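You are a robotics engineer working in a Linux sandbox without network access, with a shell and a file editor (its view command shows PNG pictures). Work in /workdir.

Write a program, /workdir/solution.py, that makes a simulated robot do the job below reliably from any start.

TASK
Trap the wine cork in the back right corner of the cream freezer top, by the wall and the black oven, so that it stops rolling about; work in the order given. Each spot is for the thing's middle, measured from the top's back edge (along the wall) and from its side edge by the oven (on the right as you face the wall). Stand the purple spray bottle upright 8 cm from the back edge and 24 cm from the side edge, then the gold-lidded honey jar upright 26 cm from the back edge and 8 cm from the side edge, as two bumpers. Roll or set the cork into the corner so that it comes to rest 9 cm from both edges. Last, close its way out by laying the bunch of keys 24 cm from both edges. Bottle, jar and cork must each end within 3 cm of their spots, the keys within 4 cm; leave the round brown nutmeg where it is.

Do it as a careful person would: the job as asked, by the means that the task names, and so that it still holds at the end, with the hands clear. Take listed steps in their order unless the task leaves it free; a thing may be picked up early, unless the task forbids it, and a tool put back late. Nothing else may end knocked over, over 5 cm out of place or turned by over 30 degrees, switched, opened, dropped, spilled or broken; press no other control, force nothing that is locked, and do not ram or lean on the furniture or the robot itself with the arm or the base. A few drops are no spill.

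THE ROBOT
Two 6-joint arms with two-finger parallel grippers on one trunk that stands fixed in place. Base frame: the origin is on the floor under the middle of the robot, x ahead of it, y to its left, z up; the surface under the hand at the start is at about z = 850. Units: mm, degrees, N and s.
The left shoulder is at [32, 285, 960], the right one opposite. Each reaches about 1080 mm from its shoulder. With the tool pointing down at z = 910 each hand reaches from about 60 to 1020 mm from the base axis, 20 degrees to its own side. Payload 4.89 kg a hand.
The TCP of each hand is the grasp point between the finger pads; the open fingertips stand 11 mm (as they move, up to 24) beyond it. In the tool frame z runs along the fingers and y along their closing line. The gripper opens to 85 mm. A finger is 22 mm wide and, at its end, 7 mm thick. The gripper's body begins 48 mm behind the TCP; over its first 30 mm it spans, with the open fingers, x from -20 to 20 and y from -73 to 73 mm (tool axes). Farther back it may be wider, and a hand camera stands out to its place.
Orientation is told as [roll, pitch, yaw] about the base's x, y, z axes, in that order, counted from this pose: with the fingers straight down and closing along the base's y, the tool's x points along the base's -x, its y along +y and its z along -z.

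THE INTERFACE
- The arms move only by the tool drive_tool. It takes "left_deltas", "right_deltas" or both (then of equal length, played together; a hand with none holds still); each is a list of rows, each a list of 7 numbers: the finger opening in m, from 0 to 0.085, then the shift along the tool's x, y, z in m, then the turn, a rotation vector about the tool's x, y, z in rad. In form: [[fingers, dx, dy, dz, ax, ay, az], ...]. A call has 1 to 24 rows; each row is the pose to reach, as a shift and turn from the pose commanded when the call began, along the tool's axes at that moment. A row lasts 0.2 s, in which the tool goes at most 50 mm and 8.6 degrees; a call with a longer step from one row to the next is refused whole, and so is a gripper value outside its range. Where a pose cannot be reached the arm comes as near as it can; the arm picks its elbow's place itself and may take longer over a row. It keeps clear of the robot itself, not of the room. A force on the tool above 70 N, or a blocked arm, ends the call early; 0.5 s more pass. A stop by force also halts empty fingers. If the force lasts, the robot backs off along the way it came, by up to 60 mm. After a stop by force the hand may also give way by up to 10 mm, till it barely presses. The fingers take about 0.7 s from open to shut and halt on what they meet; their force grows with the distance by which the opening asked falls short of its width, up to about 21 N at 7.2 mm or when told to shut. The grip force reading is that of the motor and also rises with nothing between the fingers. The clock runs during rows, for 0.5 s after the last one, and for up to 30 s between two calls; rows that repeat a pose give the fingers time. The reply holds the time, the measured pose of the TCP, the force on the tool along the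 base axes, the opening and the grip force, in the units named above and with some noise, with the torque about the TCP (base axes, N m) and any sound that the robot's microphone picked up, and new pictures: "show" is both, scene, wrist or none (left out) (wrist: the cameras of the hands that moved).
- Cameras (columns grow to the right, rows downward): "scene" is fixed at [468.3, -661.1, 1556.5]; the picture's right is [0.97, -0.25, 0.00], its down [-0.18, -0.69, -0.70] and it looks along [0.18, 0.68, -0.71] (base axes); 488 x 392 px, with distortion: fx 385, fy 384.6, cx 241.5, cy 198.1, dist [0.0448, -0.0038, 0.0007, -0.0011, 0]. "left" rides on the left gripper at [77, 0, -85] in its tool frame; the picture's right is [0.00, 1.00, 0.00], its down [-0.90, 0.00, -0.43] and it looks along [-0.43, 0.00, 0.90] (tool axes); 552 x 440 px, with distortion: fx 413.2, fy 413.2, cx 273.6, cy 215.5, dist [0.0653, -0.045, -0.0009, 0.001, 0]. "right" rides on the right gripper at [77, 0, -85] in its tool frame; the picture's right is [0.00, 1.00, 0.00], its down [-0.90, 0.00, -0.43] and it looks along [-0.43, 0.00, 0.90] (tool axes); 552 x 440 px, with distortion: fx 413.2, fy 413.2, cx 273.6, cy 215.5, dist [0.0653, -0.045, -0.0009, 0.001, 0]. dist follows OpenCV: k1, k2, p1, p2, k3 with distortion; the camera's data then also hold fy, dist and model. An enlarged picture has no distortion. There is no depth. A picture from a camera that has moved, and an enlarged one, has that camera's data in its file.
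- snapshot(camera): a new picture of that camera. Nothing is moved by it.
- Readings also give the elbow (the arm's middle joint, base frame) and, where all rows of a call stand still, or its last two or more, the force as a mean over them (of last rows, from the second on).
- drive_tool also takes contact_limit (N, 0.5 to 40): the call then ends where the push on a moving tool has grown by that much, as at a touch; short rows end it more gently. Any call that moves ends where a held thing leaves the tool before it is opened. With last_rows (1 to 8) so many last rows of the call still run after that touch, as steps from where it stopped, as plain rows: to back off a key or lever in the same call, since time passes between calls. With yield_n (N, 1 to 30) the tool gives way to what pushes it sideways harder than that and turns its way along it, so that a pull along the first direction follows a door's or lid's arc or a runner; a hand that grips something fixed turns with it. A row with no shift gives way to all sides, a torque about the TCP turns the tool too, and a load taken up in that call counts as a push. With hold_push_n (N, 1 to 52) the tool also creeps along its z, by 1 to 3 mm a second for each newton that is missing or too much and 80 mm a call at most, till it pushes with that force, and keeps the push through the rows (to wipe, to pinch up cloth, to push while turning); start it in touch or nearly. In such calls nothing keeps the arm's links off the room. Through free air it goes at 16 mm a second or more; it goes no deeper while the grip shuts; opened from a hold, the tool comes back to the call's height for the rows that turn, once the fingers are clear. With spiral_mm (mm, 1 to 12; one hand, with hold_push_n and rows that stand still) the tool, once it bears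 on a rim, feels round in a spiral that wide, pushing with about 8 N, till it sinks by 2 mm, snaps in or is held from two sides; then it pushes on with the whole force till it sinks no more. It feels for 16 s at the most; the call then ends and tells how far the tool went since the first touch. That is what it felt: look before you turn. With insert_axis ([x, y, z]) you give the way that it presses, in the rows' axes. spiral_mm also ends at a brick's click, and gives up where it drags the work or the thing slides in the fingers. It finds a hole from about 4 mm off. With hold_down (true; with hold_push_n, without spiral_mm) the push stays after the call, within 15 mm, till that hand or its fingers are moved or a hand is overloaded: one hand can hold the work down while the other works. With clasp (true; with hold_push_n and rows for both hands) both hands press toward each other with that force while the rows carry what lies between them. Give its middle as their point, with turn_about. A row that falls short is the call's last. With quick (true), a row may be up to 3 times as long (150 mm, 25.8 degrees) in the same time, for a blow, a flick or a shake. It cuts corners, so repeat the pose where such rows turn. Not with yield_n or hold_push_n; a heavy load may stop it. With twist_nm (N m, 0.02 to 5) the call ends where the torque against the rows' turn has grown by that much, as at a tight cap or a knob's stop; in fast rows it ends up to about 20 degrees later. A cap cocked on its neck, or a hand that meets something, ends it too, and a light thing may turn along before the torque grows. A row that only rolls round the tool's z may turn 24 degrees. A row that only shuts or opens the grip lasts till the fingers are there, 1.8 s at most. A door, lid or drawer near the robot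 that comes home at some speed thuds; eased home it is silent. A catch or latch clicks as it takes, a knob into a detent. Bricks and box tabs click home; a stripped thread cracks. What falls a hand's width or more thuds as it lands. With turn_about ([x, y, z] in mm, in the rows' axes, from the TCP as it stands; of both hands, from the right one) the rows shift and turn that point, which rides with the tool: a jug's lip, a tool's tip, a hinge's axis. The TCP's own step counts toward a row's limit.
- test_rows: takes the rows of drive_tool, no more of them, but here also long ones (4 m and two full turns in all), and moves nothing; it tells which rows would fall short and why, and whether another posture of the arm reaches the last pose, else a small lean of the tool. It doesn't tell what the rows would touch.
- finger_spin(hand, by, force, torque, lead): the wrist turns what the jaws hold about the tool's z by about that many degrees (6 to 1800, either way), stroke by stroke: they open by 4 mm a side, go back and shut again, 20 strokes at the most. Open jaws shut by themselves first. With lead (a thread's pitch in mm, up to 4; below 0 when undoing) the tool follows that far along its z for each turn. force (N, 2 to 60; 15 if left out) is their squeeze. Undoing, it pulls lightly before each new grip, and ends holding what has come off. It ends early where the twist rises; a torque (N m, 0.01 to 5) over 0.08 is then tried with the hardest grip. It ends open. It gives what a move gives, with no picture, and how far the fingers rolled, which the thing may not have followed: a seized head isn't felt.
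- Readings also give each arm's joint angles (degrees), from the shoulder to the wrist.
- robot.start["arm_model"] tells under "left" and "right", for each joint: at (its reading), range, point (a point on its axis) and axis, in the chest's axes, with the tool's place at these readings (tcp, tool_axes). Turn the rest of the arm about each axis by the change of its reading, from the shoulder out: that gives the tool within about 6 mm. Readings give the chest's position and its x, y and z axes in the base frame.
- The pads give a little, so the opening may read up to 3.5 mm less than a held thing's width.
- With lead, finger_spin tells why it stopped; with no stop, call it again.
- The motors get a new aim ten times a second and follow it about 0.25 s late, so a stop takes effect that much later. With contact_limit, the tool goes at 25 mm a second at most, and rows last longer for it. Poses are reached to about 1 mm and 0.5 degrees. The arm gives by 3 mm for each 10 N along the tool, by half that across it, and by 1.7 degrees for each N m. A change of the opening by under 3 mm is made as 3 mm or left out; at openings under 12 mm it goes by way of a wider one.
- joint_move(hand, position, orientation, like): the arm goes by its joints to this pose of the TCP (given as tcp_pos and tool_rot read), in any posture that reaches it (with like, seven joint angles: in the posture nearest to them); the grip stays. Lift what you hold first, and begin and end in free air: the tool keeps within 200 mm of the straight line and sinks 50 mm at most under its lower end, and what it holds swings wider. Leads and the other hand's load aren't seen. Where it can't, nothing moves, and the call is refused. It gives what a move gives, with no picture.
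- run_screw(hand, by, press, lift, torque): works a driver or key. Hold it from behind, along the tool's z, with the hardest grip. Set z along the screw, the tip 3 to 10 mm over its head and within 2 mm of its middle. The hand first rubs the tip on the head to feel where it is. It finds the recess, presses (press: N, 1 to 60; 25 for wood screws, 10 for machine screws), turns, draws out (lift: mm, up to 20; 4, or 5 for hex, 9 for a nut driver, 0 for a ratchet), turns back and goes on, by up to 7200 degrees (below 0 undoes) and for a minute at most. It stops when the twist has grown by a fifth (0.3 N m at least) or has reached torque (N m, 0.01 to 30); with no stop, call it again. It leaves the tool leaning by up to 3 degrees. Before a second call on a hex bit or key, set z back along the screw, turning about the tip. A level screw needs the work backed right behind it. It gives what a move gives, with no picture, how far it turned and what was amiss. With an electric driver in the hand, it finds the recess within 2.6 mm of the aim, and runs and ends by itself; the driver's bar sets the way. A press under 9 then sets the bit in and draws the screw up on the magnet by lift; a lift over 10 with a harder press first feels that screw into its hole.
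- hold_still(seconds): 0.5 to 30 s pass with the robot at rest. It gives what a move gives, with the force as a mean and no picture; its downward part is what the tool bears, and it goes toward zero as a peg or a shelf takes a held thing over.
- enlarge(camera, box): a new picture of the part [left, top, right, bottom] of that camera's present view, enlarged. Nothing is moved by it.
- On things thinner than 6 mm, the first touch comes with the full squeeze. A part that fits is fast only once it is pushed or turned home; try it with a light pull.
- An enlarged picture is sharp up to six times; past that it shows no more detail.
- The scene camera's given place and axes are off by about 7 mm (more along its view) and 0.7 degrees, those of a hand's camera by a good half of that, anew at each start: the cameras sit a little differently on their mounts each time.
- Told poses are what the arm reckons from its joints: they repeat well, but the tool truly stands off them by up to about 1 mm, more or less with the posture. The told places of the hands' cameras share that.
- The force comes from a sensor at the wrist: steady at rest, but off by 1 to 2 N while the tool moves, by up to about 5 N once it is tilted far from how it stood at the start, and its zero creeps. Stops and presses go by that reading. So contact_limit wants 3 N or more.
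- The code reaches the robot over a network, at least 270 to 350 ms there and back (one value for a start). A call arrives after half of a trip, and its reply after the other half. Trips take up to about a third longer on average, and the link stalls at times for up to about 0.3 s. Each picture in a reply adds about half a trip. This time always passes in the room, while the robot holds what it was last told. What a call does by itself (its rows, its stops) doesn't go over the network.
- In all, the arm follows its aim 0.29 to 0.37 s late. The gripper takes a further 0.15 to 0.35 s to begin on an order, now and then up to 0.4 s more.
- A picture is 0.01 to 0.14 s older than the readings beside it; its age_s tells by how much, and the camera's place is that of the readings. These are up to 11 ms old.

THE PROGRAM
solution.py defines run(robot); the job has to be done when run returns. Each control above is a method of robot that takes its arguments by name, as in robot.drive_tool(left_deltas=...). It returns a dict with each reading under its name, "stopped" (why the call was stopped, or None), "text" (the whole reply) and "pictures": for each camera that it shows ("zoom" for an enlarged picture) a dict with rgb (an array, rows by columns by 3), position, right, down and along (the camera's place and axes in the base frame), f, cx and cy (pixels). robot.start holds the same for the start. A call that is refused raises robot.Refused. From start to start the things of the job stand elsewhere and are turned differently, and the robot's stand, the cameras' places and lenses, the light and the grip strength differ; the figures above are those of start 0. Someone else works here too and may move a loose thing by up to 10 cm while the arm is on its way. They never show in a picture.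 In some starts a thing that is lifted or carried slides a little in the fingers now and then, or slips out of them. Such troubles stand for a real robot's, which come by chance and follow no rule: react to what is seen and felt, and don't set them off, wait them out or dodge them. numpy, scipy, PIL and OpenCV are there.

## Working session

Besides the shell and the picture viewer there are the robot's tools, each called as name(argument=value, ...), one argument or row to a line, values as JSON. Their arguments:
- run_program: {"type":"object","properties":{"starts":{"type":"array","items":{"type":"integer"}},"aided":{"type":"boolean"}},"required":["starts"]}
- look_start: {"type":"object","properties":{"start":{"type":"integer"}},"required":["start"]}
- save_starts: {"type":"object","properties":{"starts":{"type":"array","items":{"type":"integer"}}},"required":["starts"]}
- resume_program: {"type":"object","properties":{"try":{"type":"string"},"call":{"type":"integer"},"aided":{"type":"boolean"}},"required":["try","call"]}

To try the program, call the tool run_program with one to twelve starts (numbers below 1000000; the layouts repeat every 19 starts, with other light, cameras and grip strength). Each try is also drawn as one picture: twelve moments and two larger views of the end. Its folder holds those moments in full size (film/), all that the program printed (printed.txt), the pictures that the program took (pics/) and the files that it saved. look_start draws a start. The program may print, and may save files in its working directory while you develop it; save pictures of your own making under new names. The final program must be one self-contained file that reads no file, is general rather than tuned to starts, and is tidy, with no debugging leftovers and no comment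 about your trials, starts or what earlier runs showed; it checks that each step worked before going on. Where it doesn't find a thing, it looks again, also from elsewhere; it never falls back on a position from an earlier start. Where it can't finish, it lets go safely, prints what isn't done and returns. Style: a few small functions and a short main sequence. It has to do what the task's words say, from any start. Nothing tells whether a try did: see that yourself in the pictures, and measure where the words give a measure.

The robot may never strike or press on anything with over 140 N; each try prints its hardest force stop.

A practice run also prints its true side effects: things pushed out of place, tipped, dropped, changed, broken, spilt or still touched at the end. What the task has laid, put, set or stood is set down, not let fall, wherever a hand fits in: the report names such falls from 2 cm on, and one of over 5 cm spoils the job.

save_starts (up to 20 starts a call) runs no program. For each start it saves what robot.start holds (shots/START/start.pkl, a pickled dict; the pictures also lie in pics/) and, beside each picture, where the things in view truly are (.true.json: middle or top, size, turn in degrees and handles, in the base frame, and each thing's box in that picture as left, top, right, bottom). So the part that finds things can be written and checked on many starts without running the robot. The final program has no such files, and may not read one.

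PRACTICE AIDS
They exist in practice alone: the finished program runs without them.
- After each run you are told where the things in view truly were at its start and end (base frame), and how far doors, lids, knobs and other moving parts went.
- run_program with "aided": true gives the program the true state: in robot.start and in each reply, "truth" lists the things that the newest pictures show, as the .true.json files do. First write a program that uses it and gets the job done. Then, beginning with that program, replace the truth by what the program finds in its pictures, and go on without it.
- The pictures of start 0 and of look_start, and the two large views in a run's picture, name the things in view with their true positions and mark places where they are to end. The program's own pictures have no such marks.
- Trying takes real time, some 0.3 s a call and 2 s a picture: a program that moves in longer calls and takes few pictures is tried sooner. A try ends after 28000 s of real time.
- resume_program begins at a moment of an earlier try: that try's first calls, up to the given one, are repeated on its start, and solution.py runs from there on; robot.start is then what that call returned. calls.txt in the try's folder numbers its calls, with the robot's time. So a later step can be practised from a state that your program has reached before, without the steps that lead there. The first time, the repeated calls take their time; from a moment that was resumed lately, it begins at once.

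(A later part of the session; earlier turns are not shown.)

run_program(
  starts=[221,222,223,224,225,226,227,228,229,230,231,232],
)

```text
start 221: the program ran to its end; ended at 382 s after 132 calls; force stops 0; side effects: none; picture: runs/015_start221/film.png
truly, at the start (base frame, mm): spray bottle middle [658.0, -125.0, 943.0], turned 148.0 degrees; freezer top top [661.0, -39.0, 850.0], turned -135.0 degrees; honey jar middle [465.0, -37.0, 900.0], turned 30.0 degrees; cork middle [400.0, -141.0, 860.0], turned -84.0 degrees; key bunch middle [681.0, 184.0, 856.0], turned -82.0 degrees; spray trigger middle [683.0, -140.0, 991.0], turned to -0.0 degrees (shut 0.0, open 20.0); nutmeg middle [620.0, -328.0, 858.0], turned -135.0 degrees; seventh door key middle [652.0, 150.0, 851.0], turned to 0.0 degrees (shut -14.0, open 14.0); eighth door key middle [654.0, 144.0, 855.0], turned to 0.0 degrees (shut -14.0, open 14.0); fifth door key middle [684.0, 127.0, 855.0], turned to 0.0 degrees (shut -14.0, open 14.0); sixth door key middle [695.0, 130.0, 858.0], turned to 0.0 degrees (shut -14.0, open 14.0); third door key middle [713.0, 170.0, 858.0], turned to -0.0 degrees (shut -14.0, open 14.0); fourth door key middle [691.0, 127.0, 851.0], turned to 0.0 degrees (shut -14.0, open 14.0); second door key middle [717.0, 155.0, 855.0], turned to -0.0 degrees (shut -14.0, open 14.0); first door key middle [717.0, 164.0, 851.0], turned to 0.0 degrees (shut -14.0, open 14.0); dishwasher power button middle [679.0, -540.0, 768.0], slid to -0.0 (shut 0.0, open 3.0)
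truly, at the end (base frame, mm): spray bottle middle [838.0, 90.0, 943.0], turned -175.0 degrees; freezer top top [661.0, -39.0, 850.0], turned -135.0 degrees; honey jar middle [828.0, -152.0, 900.0], turned 25.0 degrees; cork middle [936.0, -24.0, 860.0], turned -165.0 degrees; key bunch middle [722.0, -13.0, 856.0], turned -75.0 degrees; nutmeg middle [620.0, -328.0, 858.0], turned -135.0 degrees
truly, parts that move: spray trigger turns from 0 (shut) to 20 (open) degrees: -0 at the start, -0 to -0 on the way, -0 at the end; seventh door key turns from -14 (shut) to 14 (open) degrees: 0 at the start, -0.1 to 0 on the way, -0.1 at the end; eighth door key turns from -14 (shut) to 14 (open) degrees: 0 at the start, 0 to 0 on the way, -0 at the end; fifth door key turns from -14 (shut) to 14 (open) degrees: 0 at the start, 0 to 0 on the way, 0 at the end; sixth door key turns from -14 (shut) to 14 (open) degrees: 0 at the start, 0 to 0 on the way, 0 at the end; third door key turns from -14 (shut) to 14 (open) degrees: -0 at the start, -0 to -0 on the way, -0 at the end; fourth door key turns from -14 (shut) to 14 (open) degrees: 0 at the start, -0.3 to 0 on the way, -0.3 at the end; second door key turns from -14 (shut) to 14 (open) degrees: -0 at the start, -0 to -0 on the way, 0 at the end
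Looking again: the right arm stopped: stopped in row 4 (right hand): the held thing left the tool; the commanded pose is now the measured one.

start 222: the program ran to its end; ended at 371 s after 126 calls; force stops 0; side effects: none; picture: runs/015_start222/film.png
truly, at the start (base frame, mm): spray bottle middle [677.0, -49.0, 943.0], turned -2.0 degrees; freezer top top [661.0, -39.0, 850.0], turned -135.0 degrees; honey jar middle [502.0, -81.0, 900.0], turned -3.0 degrees; cork middle [532.0, 45.0, 860.0], turned 131.0 degrees; key bunch middle [576.0, 197.0, 856.0], turned -76.0 degrees; spray trigger middle [648.0, -48.0, 991.0], turned to -0.0 degrees (shut 0.0, open 20.0); third door key middle [610.0, 186.0, 858.0], turned to -0.0 degrees (shut -14.0, open 14.0); first door key middle [614.0, 181.0, 851.0], turned to 0.0 degrees (shut -14.0, open 14.0); second door key middle [615.0, 172.0, 855.0], turned to -0.0 degrees (shut -14.0, open 14.0); nutmeg middle [626.0, -230.0, 858.0], turned -135.0 degrees; sixth door key middle [596.0, 144.0, 858.0], turned to 0.0 degrees (shut -14.0, open 14.0); fifth door key middle [585.0, 140.0, 855.0], turned to 0.0 degrees (shut -14.0, open 14.0); fourth door key middle [592.0, 142.0, 851.0], turned to 0.0 degrees (shut -14.0, open 14.0); eighth door key middle [554.0, 154.0, 855.0], turned to 0.0 degrees (shut -14.0, open 14.0); seventh door key middle [550.0, 160.0, 851.0], turned to 0.0 degrees (shut -14.0, open 14.0)
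truly, at the end (base frame, mm): spray bottle middle [838.0, 85.0, 943.0], turned 5.0 degrees; freezer top top [661.0, -39.0, 850.0], turned -135.0 degrees; honey jar middle [827.0, -154.0, 900.0], turned -4.0 degrees; cork middle [938.0, -29.0, 860.0], turned -155.0 degrees; key bunch middle [725.0, -16.0, 856.0], turned -75.0 degrees; nutmeg middle [626.0, -230.0, 858.0], turned -135.0 degrees
truly, parts that move: spray trigger turns from 0 (shut) to 20 (open) degrees: -0 at the start, -0 to -0 on the way, -0 at the end; third door key turns from -14 (shut) to 14 (open) degrees: -0 at the start, -0 to -0 on the way, 0 at the end; first door key turns from -14 (shut) to 14 (open) degrees: 0 at the start, -0.2 to 0 on the way, -0.2 at the end; second door key turns from -14 (shut) to 14 (open) degrees: -0 at the start, -0 to -0 on the way, -0 at the end; sixth door key turns from -14 (shut) to 14 (open) degrees: 0 at the start, -0.1 to 0 on the way, -0.1 at the end; fifth door key turns from -14 (shut) to 14 (open) degrees: 0 at the start, -0.1 to 0 on the way, -0.1 at the end; fourth door key turns from -14 (shut) to 14 (open) degrees: 0 at the start, -0.6 to 0 on the way, -0.5 at the end; eighth door key turns from -14 (shut) to 14 (open) degrees: 0 at the start, 0 to 0 on the way, -0 at the end
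Looking again: the jar is no longer where it was.

start 223: the program ran to its end; ended at 349 s after 119 calls; force stops 0; side effects: none; picture: runs/015_start223/film.png
truly, at the start (base frame, mm): spray bottle middle [780.0, -128.0, 943.0], turned -72.0 degrees; freezer top top [697.0, -74.0, 850.0], turned -135.0 degrees; honey jar middle [589.0, -296.0, 900.0], turned -45.0 degrees; cork middle [534.0, -221.0, 860.0], turned 7.0 degrees; key bunch middle [581.0, 14.0, 856.0], turned -75.0 degrees; nutmeg middle [731.0, -335.0, 858.0], turned -135.0 degrees; third door key middle [615.0, 5.0, 858.0], turned to -0.0 degrees (shut -14.0, open 14.0); first door key middle [619.0, -1.0, 851.0], turned to 0.0 degrees (shut -14.0, open 14.0); dishwasher power button middle [714.0, -576.0, 768.0], slid to -0.0 (shut 0.0, open 3.0); seventh door key middle [556.0, -23.0, 851.0], turned to 0.0 degrees (shut -14.0, open 14.0); second door key middle [621.0, -10.0, 855.0], turned to -0.0 degrees (shut -14.0, open 14.0); eighth door key middle [560.0, -29.0, 855.0], turned to 0.0 degrees (shut -14.0, open 14.0); oven door middle [1010.0, -556.0, 1052.0], turned to 0.0 degrees (shut 0.0, open 88.0); spray trigger middle [771.0, -100.0, 991.0], turned to -0.0 degrees (shut 0.0, open 20.0); sixth door key middle [603.0, -38.0, 858.0], turned to 0.0 degrees (shut -14.0, open 14.0); fifth door key middle [592.0, -42.0, 855.0], turned to 0.0 degrees (shut -14.0, open 14.0)
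truly, at the end (base frame, mm): spray bottle middle [868.0, 51.0, 943.0], turned -15.0 degrees; honey jar middle [859.0, -191.0, 900.0], turned -46.0 degrees; cork middle [971.0, -64.0, 860.0], turned 15.0 degrees; key bunch middle [755.0, -51.0, 856.0], turned -75.0 degrees
truly, parts that move: third door key turns from -14 (shut) to 14 (open) degrees: -0 at the start, -0 to -0 on the way, -0 at the end; first door key turns from -14 (shut) to 14 (open) degrees: 0 at the start, -0.1 to 0 on the way, -0.1 at the end; dishwasher power button slides from 0 (shut) to 3 (open) mm: -0 at the start, -0 to -0 on the way, -0 at the end; seventh door key turns from -14 (shut) to 14 (open) degrees: 0 at the start, -0.7 to 0 on the way, -0.7 at the end; second door key turns from -14 (shut) to 14 (open) degrees: -0 at the start, -0 to -0 on the way, 0 at the end; eighth door key turns from -14 (shut) to 14 (open) degrees: 0 at the start, 0 to 0 on the way, 0 at the end; oven door turns from 0 (shut) to 88 (open) degrees: 0 at the start, 0 to 0 on the way, 0 at the end; spray trigger turns from 0 (shut) to 20 (open) degrees: -0 at the start, -0 to -0 on the way, -0 at the end

start 224: the program ran to its end; ended at 350 s after 124 calls; force stops 0; side effects: none; picture: runs/015_start224/film.png
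truly, at the start (base frame, mm): spray bottle middle [940.0, -61.0, 943.0], turned -53.0 degrees; freezer top top [661.0, -39.0, 850.0], turned -135.0 degrees; honey jar middle [394.0, 15.0, 900.0], turned 35.0 degrees; cork middle [679.0, -10.0, 860.0], turned 90.0 degrees; key bunch middle [524.0, 164.0, 856.0], turned -70.0 degrees; third door key middle [559.0, 158.0, 858.0], turned to -0.0 degrees (shut -14.0, open 14.0); first door key middle [564.0, 153.0, 851.0], turned to 0.0 degrees (shut -14.0, open 14.0); second door key middle [566.0, 144.0, 855.0], turned to -0.0 degrees (shut -14.0, open 14.0); eighth door key middle [507.0, 120.0, 855.0], turned to 0.0 degrees (shut -14.0, open 14.0); seventh door key middle [503.0, 125.0, 851.0], turned to 0.0 degrees (shut -14.0, open 14.0); sixth door key middle [550.0, 114.0, 858.0], turned to 0.0 degrees (shut -14.0, open 14.0); fifth door key middle [540.0, 109.0, 855.0], turned to 0.0 degrees (shut -14.0, open 14.0); fourth door key middle [546.0, 111.0, 851.0], turned to 0.0 degrees (shut -14.0, open 14.0); nutmeg middle [700.0, -303.0, 858.0], turned -135.0 degrees
truly, at the end (base frame, mm): spray bottle middle [842.0, 86.0, 943.0], turned -25.0 degrees; freezer top top [661.0, -39.0, 850.0], turned -135.0 degrees; honey jar middle [830.0, -156.0, 900.0], turned 37.0 degrees; cork middle [945.0, -26.0, 860.0], turned 35.0 degrees; key bunch middle [726.0, -16.0, 856.0], turned -65.0 degrees
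truly, parts that move: third door key turns from -14 (shut) to 14 (open) degrees: -0 at the start, -0.1 to -0 on the way, -0.1 at the end; first door key turns from -14 (shut) to 14 (open) degrees: 0 at the start, -0.2 to 0 on the way, -0.2 at the end; second door key turns from -14 (shut) to 14 (open) degrees: -0 at the start, -0.3 to -0 on the way, -0.3 at the end; eighth door key turns from -14 (shut) to 14 (open) degrees: 0 at the start, -0.3 to 0 on the way, -0.3 at the end; seventh door key turns from -14 (shut) to 14 (open) degrees: 0 at the start, -0.3 to 0 on the way, -0.3 at the end; sixth door key turns from -14 (shut) to 14 (open) degrees: 0 at the start, -0.3 to 0 on the way, -0.3 at the end; fifth door key turns from -14 (shut) to 14 (open) degrees: 0 at the start, -0.3 to 0 on the way, -0.3 at the end; fourth door key turns from -14 (shut) to 14 (open) degrees: 0 at the start, -0.8 to 0 on the way, -0.8 at the end
Looking again: the jar is no longer where it was.

start 225: the program ran to its end; ended at 367 s after 127 calls; force stops 0; side effects: none; picture: runs/015_start225/film.png
truly, at the start (base frame, mm): spray bottle middle [976.0, -23.0, 943.0], turned -147.0 degrees; freezer top top [697.0, -3.0, 850.0], turned -135.0 degrees; honey jar middle [559.0, -149.0, 900.0], turned 147.0 degrees; cork middle [708.0, -163.0, 860.0], turned 178.0 degrees; key bunch middle [722.0, 212.0, 856.0], turned -105.0 degrees; eighth door key middle [683.0, 185.0, 855.0], turned to 0.0 degrees (shut -14.0, open 14.0); seventh door key middle [683.0, 192.0, 851.0], turned to 0.0 degrees (shut -14.0, open 14.0); fifth door key middle [703.0, 158.0, 855.0], turned to 0.0 degrees (shut -14.0, open 14.0); sixth door key middle [715.0, 156.0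, 858.0], turned to 0.0 degrees (shut -14.0, open 14.0); fourth door key middle [710.0, 156.0, 851.0], turned to 0.0 degrees (shut -14.0, open 14.0); third door key middle [747.0, 186.0, 858.0], turned to -0.0 degrees (shut -14.0, open 14.0); second door key middle [745.0, 171.0, 855.0], turned to -0.0 degrees (shut -14.0, open 14.0); first door key middle [748.0, 179.0, 851.0], turned to 0.0 degrees (shut -14.0, open 14.0); nutmeg middle [736.0, -268.0, 858.0], turned -135.0 degrees
truly, at the end (base frame, mm): spray bottle middle [874.0, 121.0, 943.0], turned -155.0 degrees; freezer top top [697.0, -3.0, 850.0], turned -135.0 degrees; honey jar middle [861.0, -118.0, 900.0], turned 140.0 degrees; cork middle [971.0, 9.0, 860.0], turned -165.0 degrees; key bunch middle [764.0, 23.0, 856.0], turned -105.0 degrees
truly, parts that move: eighth door key turns from -14 (shut) to 14 (open) degrees: 0 at the start, -0.1 to 0 on the way, -0.1 at the end; seventh door key turns from -14 (shut) to 14 (open) degrees: 0 at the start, -0.3 to 0 on the way, -0.3 at the end; fifth door key turns from -14 (shut) to 14 (open) degrees: 0 at the start, -0.1 to 0 on the way, -0.1 at the end; sixth door key turns from -14 (shut) to 14 (open) degrees: 0 at the start, -0.1 to 0 on the way, -0.1 at the end; fourth door key turns from -14 (shut) to 14 (open) degrees: 0 at the start, -0.2 to 0 on the way, -0.2 at the end; third door key turns from -14 (shut) to 14 (open) degrees: -0 at the start, -0 to -0 on the way, -0 at the end; second door key turns from -14 (shut) to 14 (open) degrees: -0 at the start, -0.1 to -0 on the way, -0.1 at the end; first door key turns from -14 (shut) to 14 (open) degrees: 0 at the start, 0 to 0 on the way, 0 at the end
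Looking again: the jar is no longer where it was.

start 226: the program ran to its end; ended at 361 s after 128 calls; force stops 0; side effects: none; picture: runs/015_start226/film.png
truly, at the start (base frame, mm): spray bottle middle [741.0, 4.0, 943.0], turned -85.0 degrees; freezer top top [661.0, -39.0, 850.0], turned -135.0 degrees; honey jar middle [347.0, -30.0, 900.0], turned -170.0 degrees; cork middle [420.0, -178.0, 860.0], turned 94.0 degrees; key bunch middle [708.0, 190.0, 856.0], turned -91.0 degrees; seventh door key middle [674.0, 160.0, 851.0], turned to 0.0 degrees (shut -14.0, open 14.0); eighth door key middle [676.0, 154.0, 855.0], turned to 0.0 degrees (shut -14.0, open 14.0); nutmeg middle [711.0, -237.0, 858.0], turned -135.0 degrees; fifth door key middle [703.0, 133.0, 855.0], turned to 0.0 degrees (shut -14.0, open 14.0); sixth door key middle [715.0, 134.0, 858.0], turned to 0.0 degrees (shut -14.0, open 14.0); fourth door key middle [710.0, 132.0, 851.0], turned to 0.0 degrees (shut -14.0, open 14.0); third door key middle [739.0, 171.0, 858.0], turned to -0.0 degrees (shut -14.0, open 14.0); second door key middle [740.0, 156.0, 855.0], turned to -0.0 degrees (shut -14.0, open 14.0); first door key middle [741.0, 165.0, 851.0], turned to 0.0 degrees (shut -14.0, open 14.0)
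truly, at the end (base frame, mm): spray bottle middle [839.0, 85.0, 943.0], turned 5.0 degrees; freezer top top [661.0, -39.0, 850.0], turned -135.0 degrees; honey jar middle [826.0, -152.0, 900.0], turned -170.0 degrees; cork middle [939.0, -25.0, 860.0], turned 35.0 degrees; key bunch middle [727.0, -13.0, 856.0], turned -85.0 degrees
truly, parts that move: seventh door key turns from -14 (shut) to 14 (open) degrees: 0 at the start, -0.5 to 0 on the way, -0.5 at the end; eighth door key turns from -14 (shut) to 14 (open) degrees: 0 at the start, -0.2 to 0 on the way, -0.2 at the end; fifth door key turns from -14 (shut) to 14 (open) degrees: 0 at the start, -0.2 to 0 on the way, -0.2 at the end; sixth door key turns from -14 (shut) to 14 (open) degrees: 0 at the start, -0.3 to 0 on the way, -0.3 at the end; fourth door key turns from -14 (shut) to 14 (open) degrees: 0 at the start, -1.3 to 0 on the way, -1.2 at the end; third door key turns from -14 (shut) to 14 (open) degrees: -0 at the start, -0.1 to -0 on the way, -0.1 at the end; second door key turns from -14 (shut) to 14 (open) degrees: -0 at the start, -0.3 to -0 on the way, -0.3 at the end; first door key turns from -14 (shut) to 14 (open) degrees: 0 at the start, -0.2 to 0 on the way, -0.2 at the end
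Looking again: the left arm stopped: stopped in row 11 (left hand): the force on the tool changed by as much as was asked; the commanded pose now lies on the row's line, as far along as the tool got.

start 227: the program ran to its end; ended at 320 s after 113 calls; force stops 0; side effects: none; picture: runs/015_start227/film.png
truly, at the start (base frame, mm): spray bottle middle [770.0, 66.0, 943.0], turned 65.0 degrees; freezer top top [661.0, -39.0, 850.0], turned -135.0 degrees; honey jar middle [523.0, -156.0, 900.0], turned -45.0 degrees; cork middle [751.0, -163.0, 860.0], turned -148.0 degrees; key bunch middle [590.0, 234.0, 856.0], turned -81.0 degrees; eighth door key middle [565.0, 193.0, 855.0], turned to 0.0 degrees (shut -14.0, open 14.0); seventh door key middle [562.0, 200.0, 851.0], turned to 0.0 degrees (shut -14.0, open 14.0); nutmeg middle [644.0, -247.0, 858.0], turned -135.0 degrees; fifth door key middle [595.0, 177.0, 855.0], turned to 0.0 degrees (shut -14.0, open 14.0); sixth door key middle [606.0, 180.0, 858.0], turned to 0.0 degrees (shut -14.0, open 14.0); third door key middle [623.0, 221.0, 858.0], turned to -0.0 degrees (shut -14.0, open 14.0); fourth door key middle [602.0, 178.0, 851.0], turned to 0.0 degrees (shut -14.0, open 14.0); second door key middle [628.0, 205.0, 855.0], turned to -0.0 degrees (shut -14.0, open 14.0); first door key middle [627.0, 215.0, 851.0], turned to 0.0 degrees (shut -14.0, open 14.0); spray trigger middle [757.0, 39.0, 991.0], turned to -0.0 degrees (shut 0.0, open 20.0)
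truly, at the end (base frame, mm): spray bottle middle [837.0, 83.0, 943.0], turned 35.0 degrees; freezer top top [661.0, -39.0, 850.0], turned -135.0 degrees; honey jar middle [828.0, -156.0, 900.0], turned -43.0 degrees; cork middle [937.0, -30.0, 860.0], turned -145.0 degrees; key bunch middle [721.0, -16.0, 856.0], turned -76.0 degrees; nutmeg middle [644.0, -247.0, 858.0], turned -135.0 degrees
truly, parts that move: eighth door key turns from -14 (shut) to 14 (open) degrees: 0 at the start, 0 to 0 on the way, -0 at the end; seventh door key turns from -14 (shut) to 14 (open) degrees: 0 at the start, -0.1 to 0 on the way, -0.1 at the end; fifth door key turns from -14 (shut) to 14 (open) degrees: 0 at the start, 0 to 0 on the way, -0 at the end; sixth door key turns from -14 (shut) to 14 (open) degrees: 0 at the start, 0 to 0 on the way, 0 at the end; third door key turns from -14 (shut) to 14 (open) degrees: -0 at the start, -0 to -0 on the way, -0 at the end; fourth door key turns from -14 (shut) to 14 (open) degrees: 0 at the start, -0.2 to 0 on the way, -0.1 at the end; second door key turns from -14 (shut) to 14 (open) degrees: -0 at the start, -0 to -0 on the way, 0 at the end; first door key turns from -14 (shut) to 14 (open) degrees: 0 at the start, -0.1 to 0.4 on the way, 0.2 at the end

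start 228: the program ran to its end; ended at 377 s after 124 calls; force stops 0; side effects: none; picture: runs/015_start228/film.png
truly, at the start (base frame, mm): spray bottle middle [830.0, -195.0, 943.0], turned -38.0 degrees; freezer top top [661.0, -39.0, 850.0], turned -135.0 degrees; honey jar middle [553.0, -182.0, 900.0], turned -147.0 degrees; cork middle [692.0, -106.0, 860.0], turned 2.0 degrees; key bunch middle [755.0, 177.0, 856.0], turned -99.0 degrees; eighth door key middle [719.0, 146.0, 855.0], turned to 0.0 degrees (shut -14.0, open 14.0); seventh door key middle [718.0, 153.0, 851.0], turned to 0.0 degrees (shut -14.0, open 14.0); fifth door key middle [742.0, 121.0, 855.0], turned to 0.0 degrees (shut -14.0, open 14.0); sixth door key middle [754.0, 120.0, 858.0], turned to 0.0 degrees (shut -14.0, open 14.0); fourth door key middle [749.0, 120.0, 851.0], turned to 0.0 degrees (shut -14.0, open 14.0); nutmeg middle [704.0, -244.0, 858.0], turned -135.0 degrees; third door key middle [783.0, 154.0, 858.0], turned to -0.0 degrees (shut -14.0, open 14.0); second door key middle [782.0, 138.0, 855.0], turned to -0.0 degrees (shut -14.0, open 14.0); spray trigger middle [806.0, -177.0, 991.0], turned to -0.0 degrees (shut 0.0, open 20.0); first door key middle [784.0, 147.0, 851.0], turned to 0.0 degrees (shut -14.0, open 14.0)
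truly, at the end (base frame, mm): spray bottle middle [838.0, 84.0, 943.0], turned 5.0 degrees; freezer top top [661.0, -39.0, 850.0], turned -135.0 degrees; honey jar middle [828.0, -155.0, 900.0], turned -147.0 degrees; cork middle [938.0, -29.0, 860.0], turned 15.0 degrees; key bunch middle [730.0, -14.0, 856.0], turned -105.0 degrees
truly, parts that move: eighth door key turns from -14 (shut) to 14 (open) degrees: 0 at the start, -0.1 to 0 on the way, -0.1 at the end; seventh door key turns from -14 (shut) to 14 (open) degrees: 0 at the start, -0.3 to 0 on the way, -0.3 at the end; fifth door key turns from -14 (shut) to 14 (open) degrees: 0 at the start, -0.1 to 0 on the way, -0.1 at the end; sixth door key turns from -14 (shut) to 14 (open) degrees: 0 at the start, -0.1 to 0 on the way, -0.1 at the end; fourth door key turns from -14 (shut) to 14 (open) degrees: 0 at the start, -0.3 to 0 on the way, -0.3 at the end; third door key turns from -14 (shut) to 14 (open) degrees: -0 at the start, -0 to -0 on the way, -0 at the end; second door key turns from -14 (shut) to 14 (open) degrees: -0 at the start, -0.1 to -0 on the way, -0.1 at the end; spray trigger turns from 0 (shut) to 20 (open) degrees: -0 at the start, -0 to -0 on the way, -0 at the end
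Looking again: the jar is no longer where it was.

start 229: the program ran to its end; ended at 411 s after 151 calls; force stops 0; side effects: none; picture: runs/015_start229/film.png
truly, at the start (base frame, mm): spray bottle middle [765.0, 89.0, 943.0], turned -26.0 degrees; freezer top top [661.0, -39.0, 850.0], turned -135.0 degrees; honey jar middle [442.0, -149.0, 900.0], turned 11.0 degrees; cork middle [561.0, -301.0, 860.0], turned -79.0 degrees; key bunch middle [680.0, 162.0, 856.0], turned -102.0 degrees; nutmeg middle [628.0, -320.0, 858.0], turned -135.0 degrees; spray trigger middle [739.0, 102.0, 991.0], turned to -0.0 degrees (shut 0.0, open 20.0); eighth door key middle [641.0, 133.0, 855.0], turned to 0.0 degrees (shut -14.0, open 14.0); seventh door key middle [641.0, 140.0, 851.0], turned to 0.0 degrees (shut -14.0, open 14.0); fifth door key middle [663.0, 107.0, 855.0], turned to 0.0 degrees (shut -14.0, open 14.0); sixth door key middle [675.0, 105.0, 858.0], turned to 0.0 degrees (shut -14.0, open 14.0); fourth door key middle [670.0, 105.0, 851.0], turned to 0.0 degrees (shut -14.0, open 14.0); third door key middle [706.0, 137.0, 858.0], turned to -0.0 degrees (shut -14.0, open 14.0); second door key middle [704.0, 122.0, 855.0], turned to -0.0 degrees (shut -14.0, open 14.0); first door key middle [707.0, 131.0, 851.0], turned to 0.0 degrees (shut -14.0, open 14.0)
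truly, at the end (base frame, mm): spray bottle middle [838.0, 86.0, 943.0], turned 4.0 degrees; freezer top top [661.0, -39.0, 850.0], turned -135.0 degrees; honey jar middle [829.0, -154.0, 900.0], turned 19.0 degrees; cork middle [935.0, -30.0, 860.0], turned -65.0 degrees; key bunch middle [734.0, -13.0, 856.0], turned -105.0 degrees; nutmeg middle [628.0, -320.0, 858.0], turned -135.0 degrees
truly, parts that move: spray trigger turns from 0 (shut) to 20 (open) degrees: -0 at the start, -0 to -0 on the way, -0 at the end; eighth door key turns from -14 (shut) to 14 (open) degrees: 0 at the start, 0 to 0.1 on the way, 0.1 at the end; seventh door key turns from -14 (shut) to 14 (open) degrees: 0 at the start, 0 to 0.1 on the way, 0.1 at the end; fifth door key turns from -14 (shut) to 14 (open) degrees: 0 at the start, 0 to 0.1 on the way, 0.1 at the end; sixth door key turns from -14 (shut) to 14 (open) degrees: 0 at the start, 0 to 0.1 on the way, 0.1 at the end; fourth door key turns from -14 (shut) to 14 (open) degrees: 0 at the start, 0 to 0.4 on the way, 0.4 at the end; third door key turns from -14 (shut) to 14 (open) degrees: -0 at the start, -0 to -0 on the way, 0 at the end; second door key turns from -14 (shut) to 14 (open) degrees: -0 at the start, -0 to 0.1 on the way, 0.1 at the end
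Looking again: the right arm stopped: stopped in row 6 (right hand): the force on the tool changed by as much as was asked; the commanded pose now lies on the row's line, as far along as the tool got.
Looking again: the right arm stopped: stopped in row 17 (right hand): the held thing left the tool; the commanded pose is now the measured one.

start 230: the program ran to its end; ended at 381 s after 135 calls; force stops 0; side effects: none; picture: runs/015_start230/film.png
truly, at the start (base frame, mm): spray bottle middle [757.0, 13.0, 943.0], turned -144.0 degrees; freezer top top [697.0, -74.0, 850.0], turned -135.0 degrees; honey jar middle [542.0, -77.0, 900.0], turned 126.0 degrees; cork middle [651.0, -132.0, 860.0], turned 30.0 degrees; key bunch middle [643.0, 222.0, 856.0], turned -110.0 degrees; eighth door key middle [601.0, 198.0, 855.0], turned to 0.0 degrees (shut -14.0, open 14.0); seventh door key middle [602.0, 205.0, 851.0], turned to 0.0 degrees (shut -14.0, open 14.0); fifth door key middle [620.0, 169.0, 855.0], turned to 0.0 degrees (shut -14.0, open 14.0); sixth door key middle [631.0, 166.0, 858.0], turned to 0.0 degrees (shut -14.0, open 14.0); fourth door key middle [626.0, 167.0, 851.0], turned to 0.0 degrees (shut -14.0, open 14.0); third door key middle [666.0, 194.0, 858.0], turned to -0.0 degrees (shut -14.0, open 14.0); second door key middle [662.0, 179.0, 855.0], turned to -0.0 degrees (shut -14.0, open 14.0); first door key middle [666.0, 187.0, 851.0], turned to 0.0 degrees (shut -14.0, open 14.0); nutmeg middle [678.0, -341.0, 858.0], turned -135.0 degrees; spray trigger middle [780.0, 31.0, 991.0], turned to -0.0 degrees (shut 0.0, open 20.0)
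truly, at the end (base frame, mm): spray bottle middle [876.0, 50.0, 943.0], turned -165.0 degrees; freezer top top [697.0, -74.0, 850.0], turned -135.0 degrees; honey jar middle [861.0, -191.0, 900.0], turned 123.0 degrees; cork middle [974.0, -64.0, 860.0], turned 25.0 degrees; key bunch middle [766.0, -50.0, 856.0], turned -105.0 degrees; nutmeg middle [678.0, -341.0, 858.0], turned -135.0 degrees
truly, parts that move: eighth door key turns from -14 (shut) to 14 (open) degrees: 0 at the start, -0.1 to 0 on the way, -0.1 at the end; seventh door key turns from -14 (shut) to 14 (open) degrees: 0 at the start, -0.4 to 0 on the way, -0.4 at the end; fifth door key turns from -14 (shut) to 14 (open) degrees: 0 at the start, -0.1 to 0 on the way, -0.1 at the end; sixth door key turns from -14 (shut) to 14 (open) degrees: 0 at the start, -0.1 to 0 on the way, -0.1 at the end; fourth door key turns from -14 (shut) to 14 (open) degrees: 0 at the start, -0.4 to 0 on the way, -0.4 at the end; third door key turns from -14 (shut) to 14 (open) degrees: -0 at the start, -0 to -0 on the way, -0 at the end; second door key turns from -14 (shut) to 14 (open) degrees: -0 at the start, -0.1 to -0 on the way, -0.1 at the end; first door key turns from -14 (shut) to 14 (open) degrees: 0 at the start, -0.1 to 0 on the way, -0 at the end
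Looking again: the left arm stopped: stopped in row 5 (left hand): the force on the tool changed by as much as was asked; the commanded pose now lies on the row's line, as far along as the tool got.

start 231: the program ran to its end; ended at 339 s after 115 calls; force stops 0; side effects: none; picture: runs/015_start231/film.png
truly, at the start (base frame, mm): spray bottle middle [946.0, 1.0, 943.0], turned 31.0 degrees; freezer top top [661.0, -39.0, 850.0], turned -135.0 degrees; honey jar middle [545.0, 15.0, 900.0], turned 16.0 degrees; cork middle [595.0, -353.0, 860.0], turned -62.0 degrees; key bunch middle [734.0, 136.0, 856.0], turned -67.0 degrees; nutmeg middle [718.0, -230.0, 858.0], turned -135.0 degrees; seventh door key middle [715.0, 95.0, 851.0], turned to 0.0 degrees (shut -14.0, open 14.0); eighth door key middle [719.0, 90.0, 855.0], turned to 0.0 degrees (shut -14.0, open 14.0); third door key middle [769.0, 131.0, 858.0], turned to -0.0 degrees (shut -14.0, open 14.0); fifth door key middle [752.0, 81.0, 855.0], turned to 0.0 degrees (shut -14.0, open 14.0); sixth door key middle [762.0, 87.0, 858.0], turned to 0.0 degrees (shut -14.0, open 14.0); first door key middle [774.0, 126.0, 851.0], turned to 0.0 degrees (shut -14.0, open 14.0); second door key middle [777.0, 117.0, 855.0], turned to -0.0 degrees (shut -14.0, open 14.0); fourth door key middle [759.0, 84.0, 851.0], turned to 0.0 degrees (shut -14.0, open 14.0)
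truly, at the end (base frame, mm): spray bottle middle [840.0, 84.0, 943.0], turned 25.0 degrees; freezer top top [661.0, -39.0, 850.0], turned -135.0 degrees; honey jar middle [826.0, -156.0, 900.0], turned 15.0 degrees; cork middle [937.0, -29.0, 860.0], turned 25.0 degrees; key bunch middle [722.0, -13.0, 856.0], turned -65.0 degrees
truly, parts that move: seventh door key turns from -14 (shut) to 14 (open) degrees: 0 at the start, -0.1 to 0 on the way, -0.1 at the end; eighth door key turns from -14 (shut) to 14 (open) degrees: 0 at the start, -0.1 to 0 on the way, -0.1 at the end; third door key turns from -14 (shut) to 14 (open) degrees: -0 at the start, -0 to -0 on the way, -0 at the end; fifth door key turns from -14 (shut) to 14 (open) degrees: 0 at the start, -0.1 to 0 on the way, -0.1 at the end; sixth door key turns from -14 (shut) to 14 (open) degrees: 0 at the start, -0.1 to 0 on the way, -0.1 at the end; first door key turns from -14 (shut) to 14 (open) degrees: 0 at the start, 0 to 0 on the way, -0 at the end; second door key turns from -14 (shut) to 14 (open) degrees: -0 at the start, -0.1 to -0 on the way, -0.1 at the end; fourth door key turns from -14 (shut) to 14 (open) degrees: 0 at the start, -0.3 to 0 on the way, -0.3 at the end

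start 232: the program ran to its end; ended at 413 s after 148 calls; force stops 0; side effects: none; picture: runs/015_start232/film.png
truly, at the start (base frame, mm): spray bottle middle [970.0, -78.0, 943.0], turned 53.0 degrees; freezer top top [697.0, -4.0, 850.0], turned -135.0 degrees; honey jar middle [419.0, -82.0, 900.0], turned -29.0 degrees; cork middle [583.0, -8.0, 860.0], turned -118.0 degrees; key bunch middle [563.0, 192.0, 856.0], turned -91.0 degrees; eighth door key middle [531.0, 156.0, 855.0], turned to 0.0 degrees (shut -14.0, open 14.0); seventh door key middle [529.0, 163.0, 851.0], turned to 0.0 degrees (shut -14.0, open 14.0); third door key middle [594.0, 173.0, 858.0], turned to -0.0 degrees (shut -14.0, open 14.0); sixth door key middle [570.0, 136.0, 858.0], turned to 0.0 degrees (shut -14.0, open 14.0); fifth door key middle [558.0, 135.0, 855.0], turned to 0.0 degrees (shut -14.0, open 14.0); second door key middle [595.0, 157.0, 855.0], turned to -0.0 degrees (shut -14.0, open 14.0); first door key middle [596.0, 167.0, 851.0], turned to 0.0 degrees (shut -14.0, open 14.0); fourth door key middle [565.0, 134.0, 851.0], turned to 0.0 degrees (shut -14.0, open 14.0); nutmeg middle [671.0, -276.0, 858.0], turned -135.0 degrees
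truly, at the end (base frame, mm): spray bottle middle [868.0, 120.0, 943.0], turned 15.0 degrees; freezer top top [697.0, -4.0, 850.0], turned -135.0 degrees; honey jar middle [860.0, -120.0, 900.0], turned -26.0 degrees; cork middle [972.0, 6.0, 860.0], turned -166.0 degrees; key bunch middle [763.0, 25.0, 856.0], turned -104.0 degrees; nutmeg middle [671.0, -276.0, 858.0], turned -135.0 degrees
truly, parts that move: eighth door key turns from -14 (shut) to 14 (open) degrees: 0 at the start, -0.6 to 0 on the way, -0.6 at the end; seventh door key turns from -14 (shut) to 14 (open) degrees: 0 at the start, -9 to 0 on the way, -9 at the end; third door key turns from -14 (shut) to 14 (open) degrees: -0 at the start, -1.3 to -0 on the way, -1.3 at the end; sixth door key turns from -14 (shut) to 14 (open) degrees: 0 at the start, 0 to 0.1 on the way, 0.1 at the end; fifth door key turns from -14 (shut) to 14 (open) degrees: 0 at the start, -0.2 to 0 on the way, -0.2 at the end; second door key turns from -14 (shut) to 14 (open) degrees: -0 at the start, -0 to 0.5 on the way, 0.5 at the end; first door key turns from -14 (shut) to 14 (open) degrees: 0 at the start, -0.1 to 14 on the way, 14 at the end; fourth door key turns from -14 (shut) to 14 (open) degrees: 0 at the start, -0.1 to 4.1 on the way, 4.1 at the end
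Looking again: the jar is no longer where it was.
Looking again: the left arm stopped: stopped in row 9 (left hand): the held thing left the tool; the commanded pose is now the measured one.
```

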